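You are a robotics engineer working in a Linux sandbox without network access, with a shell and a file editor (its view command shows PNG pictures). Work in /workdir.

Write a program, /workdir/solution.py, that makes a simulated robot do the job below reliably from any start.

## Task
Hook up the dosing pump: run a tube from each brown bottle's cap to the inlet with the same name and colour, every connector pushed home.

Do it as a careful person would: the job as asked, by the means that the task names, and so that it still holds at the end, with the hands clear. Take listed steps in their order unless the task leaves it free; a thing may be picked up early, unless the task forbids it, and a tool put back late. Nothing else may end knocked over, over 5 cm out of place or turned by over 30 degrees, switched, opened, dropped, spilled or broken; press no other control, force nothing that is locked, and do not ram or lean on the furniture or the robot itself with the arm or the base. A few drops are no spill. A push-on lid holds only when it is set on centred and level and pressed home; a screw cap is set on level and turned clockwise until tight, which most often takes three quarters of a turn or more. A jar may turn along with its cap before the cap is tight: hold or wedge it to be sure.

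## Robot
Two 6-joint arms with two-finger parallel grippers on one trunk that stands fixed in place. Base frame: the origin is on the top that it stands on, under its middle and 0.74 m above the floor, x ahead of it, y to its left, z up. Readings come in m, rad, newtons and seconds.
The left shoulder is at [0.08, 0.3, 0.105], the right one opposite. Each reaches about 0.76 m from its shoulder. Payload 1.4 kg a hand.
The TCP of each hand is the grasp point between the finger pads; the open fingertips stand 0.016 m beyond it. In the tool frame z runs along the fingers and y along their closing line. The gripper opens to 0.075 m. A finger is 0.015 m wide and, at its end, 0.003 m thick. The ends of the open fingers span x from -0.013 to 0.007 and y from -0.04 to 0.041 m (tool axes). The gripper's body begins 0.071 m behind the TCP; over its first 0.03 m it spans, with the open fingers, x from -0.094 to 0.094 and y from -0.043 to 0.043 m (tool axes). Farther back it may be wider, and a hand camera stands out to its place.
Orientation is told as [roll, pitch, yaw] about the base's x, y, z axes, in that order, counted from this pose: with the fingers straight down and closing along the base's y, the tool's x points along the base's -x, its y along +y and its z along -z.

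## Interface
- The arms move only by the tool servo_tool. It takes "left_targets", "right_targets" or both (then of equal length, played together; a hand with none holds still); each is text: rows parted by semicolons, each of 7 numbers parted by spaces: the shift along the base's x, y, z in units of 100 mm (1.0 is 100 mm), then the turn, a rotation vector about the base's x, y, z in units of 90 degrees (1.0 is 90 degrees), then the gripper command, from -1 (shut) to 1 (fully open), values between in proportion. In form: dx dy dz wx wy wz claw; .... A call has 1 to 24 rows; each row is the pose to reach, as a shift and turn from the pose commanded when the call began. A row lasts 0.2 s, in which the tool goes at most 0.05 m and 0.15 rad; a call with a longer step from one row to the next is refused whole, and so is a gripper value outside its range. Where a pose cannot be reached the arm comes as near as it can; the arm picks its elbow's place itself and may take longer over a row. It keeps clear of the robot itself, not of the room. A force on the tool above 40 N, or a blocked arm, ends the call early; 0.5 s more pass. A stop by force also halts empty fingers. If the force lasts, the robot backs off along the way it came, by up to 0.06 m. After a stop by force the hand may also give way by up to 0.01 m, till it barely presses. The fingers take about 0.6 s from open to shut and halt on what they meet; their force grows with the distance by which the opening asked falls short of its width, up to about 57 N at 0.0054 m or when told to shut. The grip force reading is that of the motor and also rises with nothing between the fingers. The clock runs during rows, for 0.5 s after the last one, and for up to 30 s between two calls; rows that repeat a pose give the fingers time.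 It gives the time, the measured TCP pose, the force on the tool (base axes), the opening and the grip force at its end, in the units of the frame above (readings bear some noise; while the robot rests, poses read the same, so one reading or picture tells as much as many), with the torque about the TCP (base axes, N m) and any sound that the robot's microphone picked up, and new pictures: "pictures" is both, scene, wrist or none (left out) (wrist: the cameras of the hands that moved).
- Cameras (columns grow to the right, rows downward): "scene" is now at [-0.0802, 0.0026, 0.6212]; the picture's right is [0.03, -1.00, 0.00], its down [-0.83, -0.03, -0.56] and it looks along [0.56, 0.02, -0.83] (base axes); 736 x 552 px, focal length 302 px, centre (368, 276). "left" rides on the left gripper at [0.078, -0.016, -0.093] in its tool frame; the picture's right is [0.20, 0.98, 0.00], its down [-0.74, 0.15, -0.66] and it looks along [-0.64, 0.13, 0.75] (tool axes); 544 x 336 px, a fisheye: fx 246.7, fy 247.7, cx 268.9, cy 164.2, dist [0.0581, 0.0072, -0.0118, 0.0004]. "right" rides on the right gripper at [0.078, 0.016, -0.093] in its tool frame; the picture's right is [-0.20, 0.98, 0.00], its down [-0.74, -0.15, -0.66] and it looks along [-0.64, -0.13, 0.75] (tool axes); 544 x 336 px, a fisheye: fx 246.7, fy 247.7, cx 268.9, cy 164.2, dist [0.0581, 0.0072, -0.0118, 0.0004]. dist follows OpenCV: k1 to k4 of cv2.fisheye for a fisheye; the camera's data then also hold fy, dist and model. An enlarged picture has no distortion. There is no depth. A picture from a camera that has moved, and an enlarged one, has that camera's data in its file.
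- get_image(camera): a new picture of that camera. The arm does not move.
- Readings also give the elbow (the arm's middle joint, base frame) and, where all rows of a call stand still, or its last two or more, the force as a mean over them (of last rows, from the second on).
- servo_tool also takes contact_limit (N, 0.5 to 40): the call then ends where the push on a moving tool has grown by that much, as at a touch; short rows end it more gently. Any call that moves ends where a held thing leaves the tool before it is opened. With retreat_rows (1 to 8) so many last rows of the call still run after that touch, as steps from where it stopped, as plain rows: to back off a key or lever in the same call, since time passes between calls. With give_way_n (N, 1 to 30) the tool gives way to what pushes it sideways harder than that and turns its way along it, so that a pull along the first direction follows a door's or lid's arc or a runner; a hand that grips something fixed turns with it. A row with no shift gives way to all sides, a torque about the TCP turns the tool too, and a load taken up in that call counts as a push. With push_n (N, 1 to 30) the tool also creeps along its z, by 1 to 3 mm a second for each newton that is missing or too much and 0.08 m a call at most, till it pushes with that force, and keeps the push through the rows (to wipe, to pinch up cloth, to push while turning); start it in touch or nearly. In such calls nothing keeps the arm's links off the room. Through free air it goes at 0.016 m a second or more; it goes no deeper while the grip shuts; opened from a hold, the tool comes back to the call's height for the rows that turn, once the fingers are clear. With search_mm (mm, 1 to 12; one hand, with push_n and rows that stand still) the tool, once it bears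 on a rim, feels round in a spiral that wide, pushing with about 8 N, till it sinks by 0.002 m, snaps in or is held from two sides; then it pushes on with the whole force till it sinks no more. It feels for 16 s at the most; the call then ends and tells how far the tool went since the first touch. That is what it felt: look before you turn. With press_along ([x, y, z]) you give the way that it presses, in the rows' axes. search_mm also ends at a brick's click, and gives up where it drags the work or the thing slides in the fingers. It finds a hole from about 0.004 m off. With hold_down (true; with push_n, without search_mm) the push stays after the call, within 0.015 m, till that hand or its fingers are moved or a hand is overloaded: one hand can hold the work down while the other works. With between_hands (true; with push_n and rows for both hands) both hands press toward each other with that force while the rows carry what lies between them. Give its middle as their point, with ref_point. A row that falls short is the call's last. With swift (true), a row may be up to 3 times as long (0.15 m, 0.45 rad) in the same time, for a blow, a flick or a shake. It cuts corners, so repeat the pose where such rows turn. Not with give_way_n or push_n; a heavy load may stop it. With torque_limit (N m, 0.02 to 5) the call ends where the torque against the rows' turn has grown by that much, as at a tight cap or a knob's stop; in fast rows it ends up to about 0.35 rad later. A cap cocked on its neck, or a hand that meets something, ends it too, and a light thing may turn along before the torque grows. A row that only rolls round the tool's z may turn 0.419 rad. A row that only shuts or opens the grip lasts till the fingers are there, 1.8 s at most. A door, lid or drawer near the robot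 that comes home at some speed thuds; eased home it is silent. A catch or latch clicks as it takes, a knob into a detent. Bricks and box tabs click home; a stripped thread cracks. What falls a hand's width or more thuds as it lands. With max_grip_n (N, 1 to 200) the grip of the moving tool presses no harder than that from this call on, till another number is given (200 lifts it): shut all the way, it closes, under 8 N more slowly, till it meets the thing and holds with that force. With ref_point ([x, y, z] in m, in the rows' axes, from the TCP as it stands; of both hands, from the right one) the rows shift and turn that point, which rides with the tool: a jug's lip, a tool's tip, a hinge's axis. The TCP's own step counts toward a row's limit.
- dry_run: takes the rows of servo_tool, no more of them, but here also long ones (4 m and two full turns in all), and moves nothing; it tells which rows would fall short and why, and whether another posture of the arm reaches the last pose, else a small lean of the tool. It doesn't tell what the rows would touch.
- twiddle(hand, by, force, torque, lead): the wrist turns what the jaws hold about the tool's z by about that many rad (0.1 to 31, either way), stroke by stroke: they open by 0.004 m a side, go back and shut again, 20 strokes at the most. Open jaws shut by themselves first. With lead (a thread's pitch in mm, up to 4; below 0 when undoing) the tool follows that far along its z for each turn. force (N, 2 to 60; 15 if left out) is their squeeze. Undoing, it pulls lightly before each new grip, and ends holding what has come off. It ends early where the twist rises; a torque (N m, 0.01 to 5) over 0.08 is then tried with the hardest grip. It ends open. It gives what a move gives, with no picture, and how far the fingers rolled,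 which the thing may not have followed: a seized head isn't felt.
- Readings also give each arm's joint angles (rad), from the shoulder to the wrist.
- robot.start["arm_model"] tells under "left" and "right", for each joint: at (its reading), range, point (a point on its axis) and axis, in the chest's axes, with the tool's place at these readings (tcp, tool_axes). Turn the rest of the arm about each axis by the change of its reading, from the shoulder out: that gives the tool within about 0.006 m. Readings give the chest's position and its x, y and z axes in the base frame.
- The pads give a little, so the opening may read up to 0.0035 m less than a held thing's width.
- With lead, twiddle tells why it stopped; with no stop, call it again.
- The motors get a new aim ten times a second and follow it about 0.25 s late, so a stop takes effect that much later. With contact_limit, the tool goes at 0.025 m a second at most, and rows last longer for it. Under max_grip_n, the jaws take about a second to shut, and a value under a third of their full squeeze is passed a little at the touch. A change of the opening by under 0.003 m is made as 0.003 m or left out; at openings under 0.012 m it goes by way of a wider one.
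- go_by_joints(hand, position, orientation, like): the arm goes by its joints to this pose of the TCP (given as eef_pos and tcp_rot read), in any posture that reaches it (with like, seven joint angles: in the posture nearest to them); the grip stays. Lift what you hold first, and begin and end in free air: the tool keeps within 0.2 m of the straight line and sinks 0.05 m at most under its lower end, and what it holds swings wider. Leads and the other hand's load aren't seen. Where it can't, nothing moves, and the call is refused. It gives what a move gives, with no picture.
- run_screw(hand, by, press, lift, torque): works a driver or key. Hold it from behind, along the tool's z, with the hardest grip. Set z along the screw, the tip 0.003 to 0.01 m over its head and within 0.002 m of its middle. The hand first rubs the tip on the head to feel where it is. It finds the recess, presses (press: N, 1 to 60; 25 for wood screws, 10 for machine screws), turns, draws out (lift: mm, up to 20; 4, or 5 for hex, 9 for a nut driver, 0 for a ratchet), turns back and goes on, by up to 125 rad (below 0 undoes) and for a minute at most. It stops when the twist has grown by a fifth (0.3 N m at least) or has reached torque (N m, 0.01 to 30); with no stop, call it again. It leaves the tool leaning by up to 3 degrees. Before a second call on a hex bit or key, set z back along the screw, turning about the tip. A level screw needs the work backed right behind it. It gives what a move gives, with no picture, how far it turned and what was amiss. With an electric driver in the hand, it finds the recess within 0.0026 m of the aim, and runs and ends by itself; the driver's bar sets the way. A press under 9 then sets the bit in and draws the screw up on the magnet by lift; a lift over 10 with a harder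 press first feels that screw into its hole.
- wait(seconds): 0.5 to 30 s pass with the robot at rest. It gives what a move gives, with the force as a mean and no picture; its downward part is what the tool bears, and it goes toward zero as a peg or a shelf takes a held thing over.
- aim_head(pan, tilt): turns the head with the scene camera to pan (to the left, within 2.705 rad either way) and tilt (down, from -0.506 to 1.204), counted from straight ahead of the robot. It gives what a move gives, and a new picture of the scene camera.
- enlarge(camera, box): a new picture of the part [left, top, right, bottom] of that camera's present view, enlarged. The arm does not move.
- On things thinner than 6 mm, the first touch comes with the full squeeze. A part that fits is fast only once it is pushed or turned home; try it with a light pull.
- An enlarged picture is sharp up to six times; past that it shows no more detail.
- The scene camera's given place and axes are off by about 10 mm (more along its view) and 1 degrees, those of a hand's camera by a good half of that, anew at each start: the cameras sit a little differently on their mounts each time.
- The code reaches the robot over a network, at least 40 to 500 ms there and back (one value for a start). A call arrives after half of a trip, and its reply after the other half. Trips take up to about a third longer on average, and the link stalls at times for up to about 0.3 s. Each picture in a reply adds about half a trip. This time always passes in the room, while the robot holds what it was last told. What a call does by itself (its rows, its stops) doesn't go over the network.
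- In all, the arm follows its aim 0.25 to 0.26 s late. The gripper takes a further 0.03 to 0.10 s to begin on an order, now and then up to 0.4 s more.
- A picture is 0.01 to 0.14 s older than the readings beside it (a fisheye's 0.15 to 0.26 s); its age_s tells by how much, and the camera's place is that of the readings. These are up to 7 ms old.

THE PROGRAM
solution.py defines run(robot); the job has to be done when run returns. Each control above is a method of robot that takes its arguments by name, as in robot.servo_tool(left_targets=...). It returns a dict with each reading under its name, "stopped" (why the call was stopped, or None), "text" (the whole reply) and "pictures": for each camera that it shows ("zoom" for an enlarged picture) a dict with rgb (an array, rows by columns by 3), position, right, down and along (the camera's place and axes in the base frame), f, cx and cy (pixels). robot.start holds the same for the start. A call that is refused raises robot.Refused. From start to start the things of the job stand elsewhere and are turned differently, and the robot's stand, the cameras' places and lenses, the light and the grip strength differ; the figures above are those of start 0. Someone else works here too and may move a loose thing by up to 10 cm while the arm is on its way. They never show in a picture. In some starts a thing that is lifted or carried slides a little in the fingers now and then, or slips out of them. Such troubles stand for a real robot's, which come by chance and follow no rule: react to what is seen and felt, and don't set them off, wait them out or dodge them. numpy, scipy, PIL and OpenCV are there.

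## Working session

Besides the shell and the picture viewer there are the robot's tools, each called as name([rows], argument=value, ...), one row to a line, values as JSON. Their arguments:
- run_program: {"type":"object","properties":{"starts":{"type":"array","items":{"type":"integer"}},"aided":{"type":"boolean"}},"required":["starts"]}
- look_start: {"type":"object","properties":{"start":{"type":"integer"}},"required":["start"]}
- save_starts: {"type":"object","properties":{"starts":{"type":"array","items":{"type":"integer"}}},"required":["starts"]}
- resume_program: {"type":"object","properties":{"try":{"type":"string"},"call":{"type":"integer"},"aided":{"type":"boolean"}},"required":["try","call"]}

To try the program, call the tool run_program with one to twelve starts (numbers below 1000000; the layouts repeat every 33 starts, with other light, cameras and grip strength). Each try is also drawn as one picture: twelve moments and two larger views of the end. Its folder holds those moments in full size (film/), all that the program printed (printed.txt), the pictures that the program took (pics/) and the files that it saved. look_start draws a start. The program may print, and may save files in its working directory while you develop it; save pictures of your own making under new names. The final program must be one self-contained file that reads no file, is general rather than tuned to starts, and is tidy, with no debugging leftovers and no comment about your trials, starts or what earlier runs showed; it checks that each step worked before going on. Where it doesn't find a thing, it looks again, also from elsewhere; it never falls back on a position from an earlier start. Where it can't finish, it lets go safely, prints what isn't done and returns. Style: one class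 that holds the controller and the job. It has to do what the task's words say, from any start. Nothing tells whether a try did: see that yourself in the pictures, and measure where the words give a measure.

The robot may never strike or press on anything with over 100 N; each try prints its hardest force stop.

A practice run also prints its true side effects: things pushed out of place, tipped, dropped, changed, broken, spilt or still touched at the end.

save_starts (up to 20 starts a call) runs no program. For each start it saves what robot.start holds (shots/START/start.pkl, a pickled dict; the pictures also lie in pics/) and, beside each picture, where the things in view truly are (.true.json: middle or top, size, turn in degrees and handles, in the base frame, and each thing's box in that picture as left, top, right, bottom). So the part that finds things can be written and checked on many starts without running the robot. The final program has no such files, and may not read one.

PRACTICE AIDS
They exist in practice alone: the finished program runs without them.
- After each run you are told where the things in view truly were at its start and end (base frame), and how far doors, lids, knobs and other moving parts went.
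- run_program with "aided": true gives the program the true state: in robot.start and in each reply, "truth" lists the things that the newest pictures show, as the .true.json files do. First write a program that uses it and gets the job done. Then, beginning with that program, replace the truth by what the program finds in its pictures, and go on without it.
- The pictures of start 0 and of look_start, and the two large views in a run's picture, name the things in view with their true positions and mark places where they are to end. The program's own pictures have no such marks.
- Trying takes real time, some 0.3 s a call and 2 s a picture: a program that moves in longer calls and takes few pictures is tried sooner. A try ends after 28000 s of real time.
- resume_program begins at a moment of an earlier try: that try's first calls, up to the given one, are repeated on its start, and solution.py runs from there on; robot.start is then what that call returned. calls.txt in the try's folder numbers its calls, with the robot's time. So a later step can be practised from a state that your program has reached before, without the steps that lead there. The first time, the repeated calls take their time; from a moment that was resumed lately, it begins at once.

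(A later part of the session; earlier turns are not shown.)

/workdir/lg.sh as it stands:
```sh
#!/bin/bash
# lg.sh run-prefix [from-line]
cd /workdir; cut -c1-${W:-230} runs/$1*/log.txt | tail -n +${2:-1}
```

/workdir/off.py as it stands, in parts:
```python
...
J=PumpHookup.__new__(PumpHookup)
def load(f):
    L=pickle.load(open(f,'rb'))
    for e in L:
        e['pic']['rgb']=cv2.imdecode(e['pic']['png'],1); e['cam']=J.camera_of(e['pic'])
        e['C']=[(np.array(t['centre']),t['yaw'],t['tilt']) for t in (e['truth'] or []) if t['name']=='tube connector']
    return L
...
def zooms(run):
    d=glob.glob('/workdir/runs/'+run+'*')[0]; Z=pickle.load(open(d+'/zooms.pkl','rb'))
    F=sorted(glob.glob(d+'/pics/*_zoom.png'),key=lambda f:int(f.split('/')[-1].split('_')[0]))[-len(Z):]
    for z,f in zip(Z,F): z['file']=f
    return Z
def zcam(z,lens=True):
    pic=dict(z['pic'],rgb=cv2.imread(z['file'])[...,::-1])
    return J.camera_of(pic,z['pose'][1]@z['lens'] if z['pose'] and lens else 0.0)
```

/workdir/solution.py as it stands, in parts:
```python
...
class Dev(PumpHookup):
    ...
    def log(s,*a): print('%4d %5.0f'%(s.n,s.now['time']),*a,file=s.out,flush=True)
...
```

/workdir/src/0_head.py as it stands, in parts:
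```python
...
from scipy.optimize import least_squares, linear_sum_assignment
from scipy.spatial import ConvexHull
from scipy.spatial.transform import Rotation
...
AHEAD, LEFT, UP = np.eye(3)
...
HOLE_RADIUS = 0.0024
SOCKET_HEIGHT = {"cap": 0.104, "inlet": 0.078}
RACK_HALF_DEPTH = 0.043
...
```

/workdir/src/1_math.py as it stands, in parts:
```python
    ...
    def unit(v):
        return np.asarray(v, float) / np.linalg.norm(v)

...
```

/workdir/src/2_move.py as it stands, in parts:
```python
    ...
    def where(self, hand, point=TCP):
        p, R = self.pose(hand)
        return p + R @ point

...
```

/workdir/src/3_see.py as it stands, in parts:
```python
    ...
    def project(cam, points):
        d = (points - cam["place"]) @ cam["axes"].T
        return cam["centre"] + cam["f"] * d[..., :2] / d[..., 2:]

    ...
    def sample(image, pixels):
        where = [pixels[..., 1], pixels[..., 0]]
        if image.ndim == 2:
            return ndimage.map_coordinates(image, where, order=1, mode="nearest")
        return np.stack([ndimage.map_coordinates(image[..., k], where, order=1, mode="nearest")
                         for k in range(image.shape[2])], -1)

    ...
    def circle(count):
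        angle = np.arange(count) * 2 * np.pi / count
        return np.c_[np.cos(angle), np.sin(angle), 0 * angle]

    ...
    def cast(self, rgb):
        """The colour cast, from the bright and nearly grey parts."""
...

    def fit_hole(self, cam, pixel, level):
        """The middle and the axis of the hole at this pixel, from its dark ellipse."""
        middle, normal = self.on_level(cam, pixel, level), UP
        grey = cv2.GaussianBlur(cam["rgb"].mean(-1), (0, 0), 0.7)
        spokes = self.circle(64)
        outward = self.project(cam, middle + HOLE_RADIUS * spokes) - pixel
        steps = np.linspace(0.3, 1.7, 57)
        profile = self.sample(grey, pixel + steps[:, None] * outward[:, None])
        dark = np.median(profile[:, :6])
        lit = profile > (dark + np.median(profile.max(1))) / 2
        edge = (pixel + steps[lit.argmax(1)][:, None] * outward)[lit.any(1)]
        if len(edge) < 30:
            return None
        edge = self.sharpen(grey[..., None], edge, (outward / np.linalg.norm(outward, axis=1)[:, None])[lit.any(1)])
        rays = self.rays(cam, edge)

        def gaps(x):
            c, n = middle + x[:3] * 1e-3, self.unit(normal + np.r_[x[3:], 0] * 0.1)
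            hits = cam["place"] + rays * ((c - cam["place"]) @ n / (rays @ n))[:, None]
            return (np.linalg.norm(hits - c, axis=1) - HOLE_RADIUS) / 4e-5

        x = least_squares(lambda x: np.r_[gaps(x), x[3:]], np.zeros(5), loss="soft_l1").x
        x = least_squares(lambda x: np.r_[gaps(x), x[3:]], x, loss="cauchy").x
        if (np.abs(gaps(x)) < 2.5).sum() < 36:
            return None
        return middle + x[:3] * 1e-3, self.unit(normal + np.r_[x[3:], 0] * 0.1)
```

View /workdir/v/a.png

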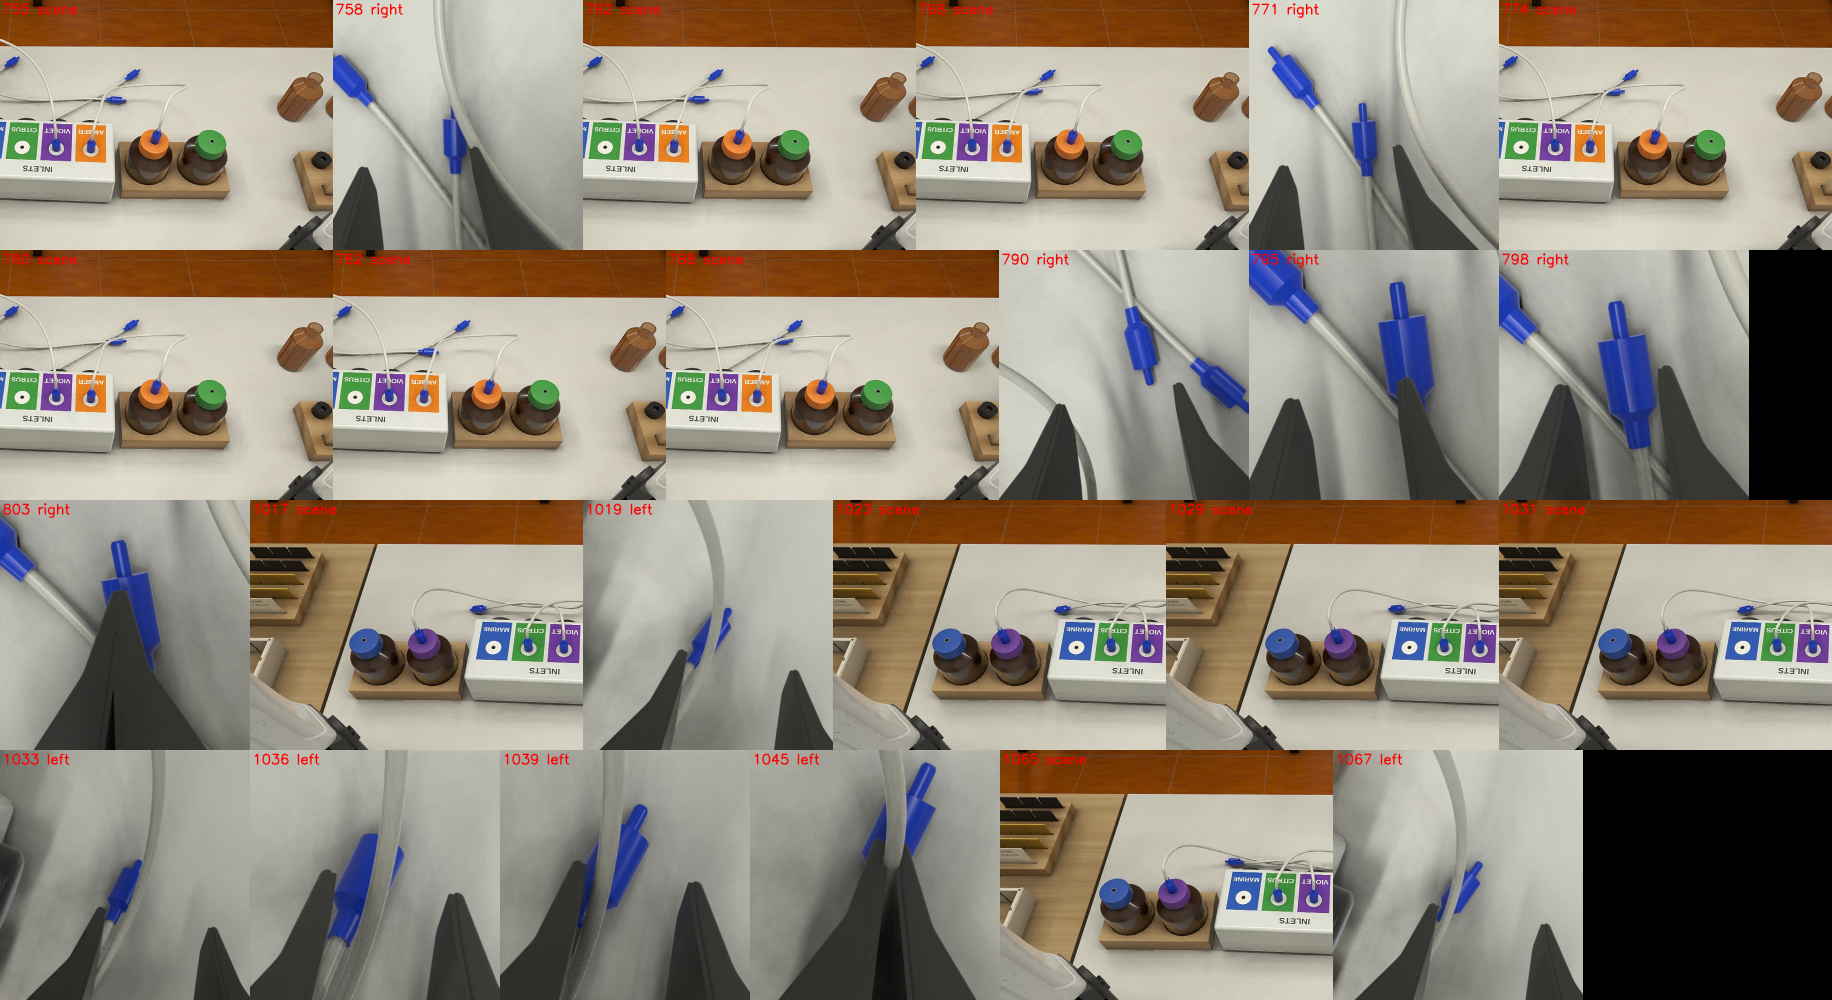

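```bash
cd /workdir && for a in "5 285 345" "5 470 501" "7 626 655" "1 36 53" "1 734 737" "4 120 136"; do set -- $a; echo "== start $1"; W=170 ./lg.sh 047_start$1 | awk -v a=$2 -v b=$3 '$1>=a && $1<=b' | grep -v "survey"; done
```

```text
== start 5
 285   498   inspect left True ('(1.0 -0.0 14.6)', 7.7, 1.0, 0.62) w 0.0108
 285   498 --- step 11
 287   501 plug left inlet (220.7 -40.8 78.0) az 180
 290   504   inspect left True ('(1.0 -0.0 14.7)', 7.9, 1.3, 0.91) w 0.0108
 291   504   sight left inlet guess (222.0 -25.7 77.9) ('(-5.6 -14.5 13.8)', [-1.3, 4.0])
 293   507   sight left inlet guess (215.7 -37.9 90.8) ('(1.7 -2.4 -3.2)', [2.1, 3.4])
 297   510   sight left inlet guess (218.2 -39.1 87.5) ('(2.1 0.3 -1.7)', [2.2, 3.2])
 297   510     tip-hole (5.5 -0.8 9.5) true (233.0 -28.0 103.0) yaw -136.0 tilt 3
 299   514     bear_down True from (-2.5 -0.8 19.5) to (0.0 -2.1 11.5) F [ 0.3 -0.7  2.5]
 300   514   sight left inlet guess (220.6 -38.3 85.6) ('(-0.6 -0.4 0.6)', [2.2, 3.3])
 300   514   aligned; tip moved (-0.8 0.1 1.2) tip-hole (9.5 -1.7 -0.2) q [-1.03  0.37  1.4   1.24  0.06 -1.03] true (236.0 -29.0 95.0) yaw -136.0 tilt 2
 310   524   sight left inlet guess (220.0 -38.7 86.1) ('(-1.4 -0.7 0.2)', [2.1, 3.4])
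 310   524     tip-hole (1.0 1.2 5.2) true (228.0 -26.0 100.0) yaw -135.0 tilt 3
 321   535     on hole (1.1 -2.5 -0.3) F [ 0.4 -1.3  2.9]
 322   536     press 6 tip (-0.2 -0.2 -0.3) F [0.1 0.9 5.6] rot [-0.6 -0.4  0.1]
 323   538     press 11 tip (0.4 1.0 -1.6) F [-0.5 -0.1  9.3] rot [-0.1 -0.3 -0.1]
 324   540     press 15 tip (-0.7 1.3 -2.4) F [ 0.2  0.6 14.9] rot [ 0.3  0.  -0.2]
 325   541     press 18 tip (-0.5 2.6 -3.0) F [-0.5 -0.8 20.2] rot [ 0.6  0.1 -0.2]
 326   543     press 10 tip (-0.1 0.4 -1.3) F [ 2.  -0.8 10.6] rot [-0.1 -0.1 -0.1]
 327   545     press 2 tip (9.3 -11.4 1.3) F [0.  0.5 0.4] rot [-2.8 -1.7  0.7]
 328   546     press 1 tip (8.6 -7.0 0.3) F [-0.6  1.4 -0.1] rot [-0.4 -0.7  0.3]
 337   555   sight left inlet guess (218.7 -39.0 86.2) ('(-0.7 -0.6 -0.0)', [2.1, 3.4])
 337   555     tip-hole (0.2 1.0 5.9) true (227.0 -26.0 101.0) yaw -135.0 tilt 3
== start 5
 473   702     on hole (0.7 -1.8 -1.1) F [ 0.5 -0.9  2.3]
 474   704     press 6 tip (0.1 -0.3 -0.7) F [0.  0.4 3.9] rot [-0.6 -0.5  0. ]
 475   705     press 11 tip (-0.0 0.9 -1.9) F [-0.8  0.1 10.2] rot [-0.1 -0.4 -0.2]
 476   707     press 15 tip (-1.1 1.9 -2.7) F [ 0.2 -0.4 16.3] rot [ 0.6  0.  -0.4]
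 477   708     press 18 tip (-0.2 1.1 -2.6) F [ 0.  -0.2 18.7] rot [ 0.2 -0.2 -0.2]
 478   710     press 10 tip (0.5 0.6 -1.6) F [ 0.7 -1.5  9.8] rot [ 0.  -0.2  0.1]
 479   712     press 2 tip (7.1 -15.2 1.4) F [-0.5  0.8 -0.2] rot [-3.5 -1.2  0.8]
 480   713     press 1 tip (3.4 -11.9 -0.1) F [-0.6  0.1  0.7] rot [-0.6  0.4  0.5]
 484   716   sight left inlet guess (217.9 -39.4 85.8) ('(1.1 0.6 0.5)', [2.2, 2.9])
 484   716     tip-hole (-1.2 -1.8 6.1) true (224.0 -29.0 103.0) yaw -134.0 tilt 3
 495   728     on hole (1.0 0.1 -3.4) F [-0.6  0.4  1.4]
 496   730     press 6 tip (-0.9 0.6 -1.2) F [ 0.  -2.   3.7] rot [ 0.1 -0.2 -0.1]
 497   731     press 11 tip (-1.0 -0.3 -5.1) F [-0.2  2.3 12.5] rot [ 0.1 -0.1 -0. ]
 498   733    TXT heard: snap
 498   733     press 15 tip (-1.6 2.4 -9.7) F [-0.4 -2.  13.8] rot [ 0.9  0.3 -0.2]
 499   735     press 6 tip (-1.9 -1.1 -7.7) F [ 1.3 -1.   6.6] rot [ 0.   0.3 -0.1]
 500   736     press 1 tip (-0.6 -1.6 -7.0) F [-0.7  0.7  0.3] rot [-0.4  0.1  0.3]
 500   736   insert True
== start 7
 626  1010 share True
 626  1010 --- step 25
 626  1010 swing left 0.21
 630  1019     corner (8.7 1.0 15.3) F [-0.1  0.5 -1.3] w 0.0104
 631  1020     corner (8.5 -0.1 15.6) F [-1.3  0.2 -1.5] w 0.0113
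 632  1023     corner (2.8 -0.6 21.2) F [2.3 0.1 0.5] w 0.0113
 633  1024     corner (-5.0 -1.0 21.7) F [6.9 1.  2.7] w 0.0112
 634  1026     corner (-5.3 -0.7 20.5) F [5.1 1.2 1.8] w 0.0112
 635  1028     corner (-5.8 -0.2 19.8) F [6.2 0.1 2. ] w 0.0112
 636  1029     corner (-5.0 -0.1 19.5) F [ 2.5 -0.8  2.4] w 0.0102
 639  1032   inspect left True ('(-4.8 -1.3 16.9)', 24.1, 0.1, 0.99) w 0.0102
 639  1032 --- step 26
 639  1032 swing right 0.29
 643  1042     corner (10.4 1.2 15.6) F [-0.9  0.3 -1.4] w 0.0106
 644  1043     corner (10.8 2.1 15.5) F [ 0.7  0.4 -0.4] w 0.0116
 645  1045     corner (-0.9 -1.3 20.6) F [0.5 0.  0.5] w 0.0112
 646  1046     corner (-4.4 -1.2 21.4) F [ 6.9 -0.8  1.7] w 0.0112
 647  1048     corner (-4.8 -1.2 21.2) F [ 4.2 -0.4  1.7] w 0.0112
 648  1050     corner (-4.8 -0.5 22.1) F [3.9 0.3 4.2] w 0.0113
 649  1052     corner (-4.1 -0.6 21.7) F [2.2 0.1 3.8] w 0.0104
 652  1054   inspect right True ('(-3.3 0.7 16.8)', 18.0, -0.8, 0.99) w 0.0104
 652  1054 --- step 27
 652  1054 SAY the left hand has lost its connector
 653  1060 STOP stopped in row 21 (right hand): the held thing left the tool; the commanded pose is now the measured one
 653  1060    TXT heard: thud, thud
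 654  1065 SAY the right hand has lost its connector
 654  1065 --- step 28
== start 1
  36    56 pairs [('(173.0 -123.2 104.0)', '(173.2 -34.1 78.0)', 26), ('(175.6 201.3 104.0)', '(166.6 14.6 78.0)', -93), ('(172.4 -201.9 104.0)', '(159.4 63.4 78.0)', 123
  36    56 --- step 0
  38    56 pick right (288.4 -270.3 5.9) True score 0.0240 open 0.020 roll 0.00
  49    72   closing; apex off (2.1 1.1 -0.2) z -6.3 F [-0.5  0.1  0.5]
  51    74   -> True w 0.0103
  51    74 --- step 1
  52    76 STOP stopped in row 6 (right hand): the held thing left the tool; the commanded pose is now the measured one
  52    76 SAY the right hand has lost its connector
  52    76 --- step 2
  36    54 lane right (217.4 -173.2 0.4) bias (-12.4 -3.5 0.4) lens (2.2 -3.2 11.8)
  38    59 pairs [('(186.4 -113.8 104.0)', '(197.1 -30.3 78.0)', 26), ('(185.2 213.7 104.0)', '(196.3 19.3 78.0)', -93), ('(187.2 -193.6 104.0)', '(196.2 68.8 78.0)', 121
  38    59 --- step 0
  40    59 pick right (324.9 -269.7 6.0) True score 0.0240 open 0.020 roll 0.00
== start 1
 734   982   inspect left True ('(-4.1 0.2 15.4)', 9.7, 2.7, 0.76) w 0.0105
 734   982 --- step 24
 735   986 STOP stopped in row 12 (left hand): the held thing left the tool; the commanded pose is now the measured one
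 736   986 plug right inlet (152.5 111.8 78.0) az 190
== start 4
 130   240   closing; apex off (0.9 -0.6 -1.4) z 0.8 F [-0.4  0.5  1.5]
 132   243   -> True w 0.0108
 134   246 STOP stopped in row 5 (left hand): the held thing left the tool; the commanded pose is now the measured one
 135   252   span 0.524 [ 1.1 -0.8  0.8] [ 0.1 -0.1 -0.2]
 136   253 share False
 136   253 SAY the hands do not hold the same tube
 136   253 put_down left
 136   253 SAY the left hand has lost its connector
 136   253 --- step 5
```

```bash
cd /workdir && cp -r src src_047 && python3 - <<'E'
s=open('src/3_see.py').read()
a=s.index('    def fit_hole(')
new='''    def colouring(self, cam, socket):
        """How strongly each pixel shows this socket's colour."""
        rgb = cv2.GaussianBlur(cam["rgb"], (0, 0), 0.8) / self.cast(cam["rgb"])
        chroma = self.chroma(rgb) * np.sqrt(rgb.max(-1) / 255)
        rivals = [s["hue"] for s in self.sockets if s["kind"] == socket["kind"] and s is not socket]
        own, *others = ((chroma * np.exp(-1j * hue)).real for hue in [socket["hue"], *rivals])
        return np.where(own > np.max(others, 0), own, 0.0)

    def spot(self, cam, socket, guess, span):
        """Where a pale middle lies in a field of the socket's colour, on the level of the guess and near it."""
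        core, inner, outer = SOCKET_PATTERN[socket["kind"]]
        step = span / 100
        x, y = np.meshgrid(*2 * [step * np.arange(-100 - int(outer / step), 101 + int(outer / step))], indexing="ij")
        points, radius = guess + np.stack([x, y, 0 * x], -1), np.hypot(x, y)
        colour = self.sample(self.colouring(cam, socket), self.project(cam, points))
        field, middle = (fftconvolve(colour, mask / mask.sum(), "same")
                         for mask in ((radius > inner) & (radius < outer), radius < core))
        best = np.unravel_index(np.argmax((field - 1.2 * middle) * (radius < span)), radius.shape)
        return points[best] if field[best] > 0.08 and middle[best] < 0.6 * field[best] else None

    def fit_socket(self, cam, socket, middle):
        """The middle and the axis of a socket's hole, from the circles round it."""
        colour, normal = self.colouring(cam, socket), UP
        images = {"lighter": cv2.GaussianBlur(cam["rgb"].mean(-1), (0, 0), 0.8), "coloured": colour, "plain": -colour}
        for play, grain in ((0.25, 3e-4), (0.14, 1e-4), (0.08, 5e-5)):
            u = self.unit(np.cross(normal, AHEAD))
            spokes = self.circle(72)[:, :2] @ np.array([u, np.cross(normal, u)])
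            marks = []
            for radius, sunk, beyond in SOCKET_CIRCLES[socket["kind"]]:
                ways = spokes[spokes @ (middle - cam["place"]) > 0] if beyond == "plain" else spokes
                steps = np.linspace(-1, 1, 41) * play * (0.5 * radius + 0.003)
                points = middle - sunk * normal + (radius + steps[:, None]) * ways[:, None]
                rise = np.gradient(self.sample(images[beyond], self.project(cam, points)), axis=1)
                peak = np.maximum(rise - 0.5 * rise.max(1, keepdims=True), 0) + 1e-12
                edge = (points * peak[..., None]).sum(1) / peak.sum(1)[:, None]
                clear = rise.max(1) > 0.3 * np.percentile(rise.max(1), 75)
                marks += [(*(point - cam["place"]), radius, sunk) for point in edge[clear]]
            if len(marks) < 60:
                return None
            rays, (radii, depths) = np.array(marks)[:, :3], np.array(marks)[:, 3:].T

            def pose(x):
                return middle + x[:3] * 1e-3, self.unit(normal + np.r_[x[3:], 0] * 0.1)

            def misfit(x):
                c, n = pose(x)
                hits = cam["place"] - c + rays * (((c - cam["place"]) @ n - depths) / (rays @ n))[:, None]
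                return np.r_[(np.linalg.norm(hits + depths[:, None] * n, axis=1) - radii) / grain, n[:2] / 0.1]

            fit = least_squares(misfit, np.zeros(5), loss="cauchy")
            middle, normal = pose(fit.x)
        return (middle, normal) if (np.abs(fit.fun) < 3).sum() > 80 else None

'''
b=s.index('    def fit_hole(')
open('src/3_see.py','w').write(s[:b]+new+s[b:])
h=open('src/0_head.py').read()
h=h.replace('from scipy.spatial import ConvexHull','from scipy.signal import fftconvolve\nfrom scipy.spatial import ConvexHull')
h=h.replace('''SOCKET_HEIGHT =''','''# Round a socket: the radii of its pale middle and its coloured field; its circles as (radius, depth, what is beyond).
SOCKET_PATTERN = {"cap": (0.0026, 0.005, 0.016), "inlet": (0.009, 0.0125, 0.017)}
SOCKET_CIRCLES = {"cap": ((0.0024, 0.0, "lighter"), (0.0031, 0.0, "coloured"), (0.0191, 0.0, "plain")),
                  "inlet": ((0.0024, 0.0, "lighter"), (0.0107, 0.0003, "coloured"))}
SOCKET_HEIGHT =''')
open('src/0_head.py','w').write(h)
E
cat > ts.py <<'E'
# ts.py runs: offline check of the socket finder on stored sights
from off import *
import sys,re
def sights(run):
    d=glob.glob('/workdir/runs/'+run+'*')[0]
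    st=pickle.load(open(sorted(glob.glob(d+'/state_*.pkl'),key=lambda f:int(f.split('_')[-1][:-4]))[0],'rb'))
    Z={z['n']:z for z in zooms(run)}
    for l in open(d+'/log.txt'):
        m=re.match(r'\s*(\d+)\s+\d+\s+sight (\w+) (\w+) guess \(([^)]*)\) (.*)',l)
        if not m: continue
        g=np.array(m[4].split(),float)/1e3
        old=re.search(r"\('\(([^)]*)\)', \[([^]]*)\]",m[5]); old=old and (g+np.array(old[1].split(),float)/1e3,np.array(old[2].split(','),float))
        S=[s for s in st['sockets'] if s['kind']==m[3]]
        b=st['bias'][m[2]]*(int(m[1])>45)+(np.array([0,-0.007,0]) if m[3]=='inlet' and m[2]=='left' else 0)
        yield Z[int(m[1])],st['sockets'],min(S,key=lambda s:np.linalg.norm((s['place']+b-g)[:2])),g,old
if __name__=='__main__':
  for run in sys.argv[1:]:
    last=None
    for z,socks,s,g,old in sights(run):
        if last is not None and np.allclose(last,g,atol=2e-4): continue
        last=g
        J.sockets=socks; cam=zcam(z); t=time.time()
        span=0.055 if cam['f']<1150 else 0.028
        p=J.spot(cam,s,g,span); r=None if p is None else J.fit_socket(cam,s,p)
        print(run,z['n'],s['kind'],'d%.0f'%(np.linalg.norm(g-cam['place'])*1e3),'spot',p is not None,'new',r and ((r[0]*1e3).round(1).tolist(),np.degrees(r[1][:2]).round(1).tolist()),'new-old',r and old and (((r[0]-old[0])*1e3).round(1).tolist(),(np.degrees(r[1][:2])-old[1]).round(1).tolist()),round(time.time()-t,2))
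E
python3 ts.py 047_start1 | cut -c12-
```

```text
11 cap d165 spot True new ([175.9, 300.1, 108.1], [2.7, -0.7]) new-old ([0.2, 0.3, -1.1], [1.1, 5.6]) 0.14
12 cap d156 spot True new ([173.2, 222.0, 106.2], [4.7, -5.0]) new-old ([0.3, -0.3, -1.6], [0.4, -4.7]) 0.13
28 cap d138 spot True new ([173.7, -117.5, 108.6], [2.7, 1.9]) new-old ([0.1, 0.0, -0.6], [-2.0, 1.4]) 0.13
29 cap d146 spot True new ([174.8, -196.0, 107.3], [2.2, -1.8]) new-old ([-0.4, 0.8, 1.9], [-0.5, -3.5]) 0.12
146 inlet d189 spot True new ([191.9, -27.1, 84.0], [-1.2, -1.9]) new-old ([9.4, 4.0, -10.5], [-0.7, 0.2]) 0.12
148 inlet d163 spot True new ([191.3, -28.6, 84.0], [-1.1, -1.8]) new-old None 0.13
156 inlet d187 spot True new ([191.7, -27.1, 83.8], [-1.2, -1.9]) new-old ([8.8, 3.9, -9.7], [0.2, 0.3]) 0.12
160 inlet d163 spot True new ([191.5, -28.5, 84.0], [-1.0, -1.8]) new-old ([-0.6, -0.4, 0.5], [5.0, 1.8]) 0.15
166 inlet d149 spot True new None new-old None 0.17
174 inlet d187 spot True new ([191.7, -26.8, 83.8], [-1.2, -1.9]) new-old ([9.3, 4.0, -10.3], [-0.3, 0.3]) 0.11
177 inlet d163 spot True new ([191.4, -28.8, 84.0], [-1.1, -1.8]) new-old None 0.13
185 inlet d187 spot True new ([191.8, -27.0, 83.7], [-1.1, -1.9]) new-old ([9.3, 4.0, -10.3], [-0.1, 0.5]) 0.11
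188 inlet d165 spot True new ([191.4, -28.7, 84.0], [-1.1, -1.7]) new-old None 0.13
196 inlet d186 spot True new ([191.5, -27.1, 83.8], [-1.1, -1.9]) new-old ([9.0, 3.9, -10.0], [0.3, 0.7]) 0.11
199 inlet d163 spot True new ([192.0, -28.2, 83.8], [-1.0, -1.8]) new-old ([-0.7, -0.2, 0.5], [3.2, 1.6]) 0.13
202 inlet d151 spot True new ([192.9, -28.2, 82.9], [-0.9, -1.9]) new-old None 0.14
210 inlet d187 spot True new ([191.2, -27.1, 84.0], [-1.1, -1.9]) new-old ([9.2, 3.9, -10.0], [-0.0, 0.8]) 0.12
213 inlet d164 spot True new ([191.2, -28.6, 84.3], [-1.0, -1.8]) new-old ([-0.9, -0.4, 0.8], [4.1, 2.4]) 0.14
216 inlet d150 spot True new ([192.7, -28.4, 83.3], [-0.7, -1.9]) new-old None 0.14
224 inlet d183 spot True new ([191.5, -27.2, 83.5], [-1.2, -1.9]) new-old ([9.8, 4.2, -10.4], [-0.3, 0.6]) 0.12
227 inlet d165 spot True new ([192.6, -29.6, 84.4], [-1.3, -1.6]) new-old ([-0.6, -0.2, 0.4], [4.3, 1.2]) 0.14
230 inlet d151 spot True new ([192.9, -28.1, 83.1], [-0.9, -1.9]) new-old None 0.15
238 inlet d187 spot True new ([191.8, -27.0, 83.7], [-1.2, -1.9]) new-old ([8.9, 3.9, -9.8], [0.1, 0.4]) 0.12
241 inlet d165 spot True new ([192.1, -28.2, 84.1], [-1.0, -1.8]) new-old ([-1.3, -0.7, 1.1], [3.9, 2.7]) 0.14
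244 inlet d152 spot True new ([192.7, -27.9, 83.1], [-0.9, -2.0]) new-old None 0.16
252 inlet d187 spot True new ([191.2, -26.9, 83.8], [-1.1, -1.9]) new-old ([9.5, 4.1, -10.8], [-0.3, 0.4]) 0.12
255 inlet d162 spot True new ([191.4, -28.6, 83.9], [-1.0, -1.8]) new-old None 0.15
263 inlet d188 spot True new ([191.6, -27.2, 83.9], [-1.2, -1.9]) new-old ([9.4, 4.0, -10.4], [-0.5, 0.7]) 0.15
266 inlet d163 spot True new ([191.5, -28.7, 84.1], [-1.0, -1.8]) new-old None 0.16
274 inlet d187 spot True new ([191.7, -26.6, 83.8], [-1.2, -1.9]) new-old ([9.1, 4.0, -10.6], [0.0, 0.5]) 0.14
277 inlet d162 spot True new ([191.4, -28.6, 84.1], [-1.0, -1.8]) new-old None 0.13
285 inlet d186 spot True new ([191.5, -27.0, 83.9], [-1.1, -1.9]) new-old ([8.5, 3.7, -9.2], [0.3, 0.6]) 0.11
288 inlet d164 spot True new ([191.8, -28.6, 84.2], [-1.0, -1.8]) new-old ([-1.2, -0.6, 1.0], [4.2, 2.5]) 0.13
291 inlet d150 spot True new ([192.7, -28.1, 83.2], [-0.9, -2.0]) new-old None 0.14
299 inlet d187 spot True new ([191.4, -27.0, 83.7], [-1.2, -2.0]) new-old ([9.2, 3.9, -10.1], [-0.2, 0.4]) 0.14
302 inlet d164 spot True new ([191.5, -28.4, 84.2], [-1.0, -1.8]) new-old ([-0.8, -0.4, 0.6], [3.9, 2.1]) 0.14
305 inlet d150 spot True new ([192.7, -28.2, 83.1], [-1.0, -1.9]) new-old None 0.13
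313 inlet d184 spot True new ([191.9, -26.9, 83.7], [-1.1, -1.9]) new-old ([9.1, 3.8, -10.0], [-0.0, 0.6]) 0.11
316 inlet d165 spot True new ([191.6, -28.3, 84.2], [-1.0, -1.8]) new-old ([-1.2, -0.6, 1.0], [4.5, 2.5]) 0.14
319 inlet d150 spot True new ([192.8, -28.0, 83.0], [-1.0, -2.0]) new-old None 0.14
327 inlet d185 spot True new ([191.7, -27.3, 83.8], [-1.2, -1.9]) new-old ([8.7, 3.7, -9.6], [0.5, 0.9]) 0.12
331 inlet d164 spot True new ([191.4, -28.4, 84.4], [-1.0, -1.8]) new-old ([-0.6, -0.3, 0.5], [4.7, 1.9]) 0.14
334 inlet d149 spot True new ([193.2, -28.2, 83.0], [-1.1, -1.9]) new-old None 0.14
342 inlet d187 spot True new ([191.6, -26.9, 83.7], [-1.2, -2.0]) new-old ([8.8, 3.8, -9.8], [-0.1, 0.7]) 0.12
345 inlet d163 spot True new ([191.3, -28.4, 84.0], [-1.1, -1.8]) new-old ([-0.7, -0.3, 0.5], [3.9, 1.7]) 0.14
350 inlet d149 spot True new ([192.1, -28.2, 83.3], [-0.7, -1.9]) new-old None 0.14
358 inlet d187 spot True new ([191.6, -27.1, 83.8], [-1.1, -1.9]) new-old ([9.2, 4.0, -10.3], [-0.2, 0.3]) 0.12
361 inlet d163 spot True new ([191.6, -28.4, 84.2], [-1.1, -1.8]) new-old ([-0.7, -0.3, 0.5], [4.1, 2.0]) 0.14
368 inlet d151 spot True new ([191.3, -28.2, 83.4], [-0.8, -1.9]) new-old None 0.16
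376 inlet d186 spot True new ([191.5, -27.1, 83.7], [-1.1, -1.9]) new-old ([9.2, 3.8, -10.2], [-0.1, 0.5]) 0.12
379 inlet d163 spot True new ([191.6, -28.6, 83.9], [-1.0, -1.8]) new-old ([-0.8, -0.3, 0.6], [4.4, 1.8]) 0.15
387 inlet d151 spot True new ([192.2, -28.3, 83.5], [-0.9, -1.8]) new-old None 0.14
395 inlet d181 spot True new ([191.2, -27.1, 84.0], [-1.1, -1.9]) new-old ([8.8, 3.9, -9.6], [0.4, 0.8]) 0.13
399 inlet d162 spot True new ([192.6, -28.1, 84.2], [-1.0, -1.8]) new-old ([-0.8, -0.4, 0.7], [4.4, 2.6]) 0.12
404 inlet d149 spot True new ([192.7, -27.6, 83.2], [-0.7, -2.0]) new-old None 0.13
```

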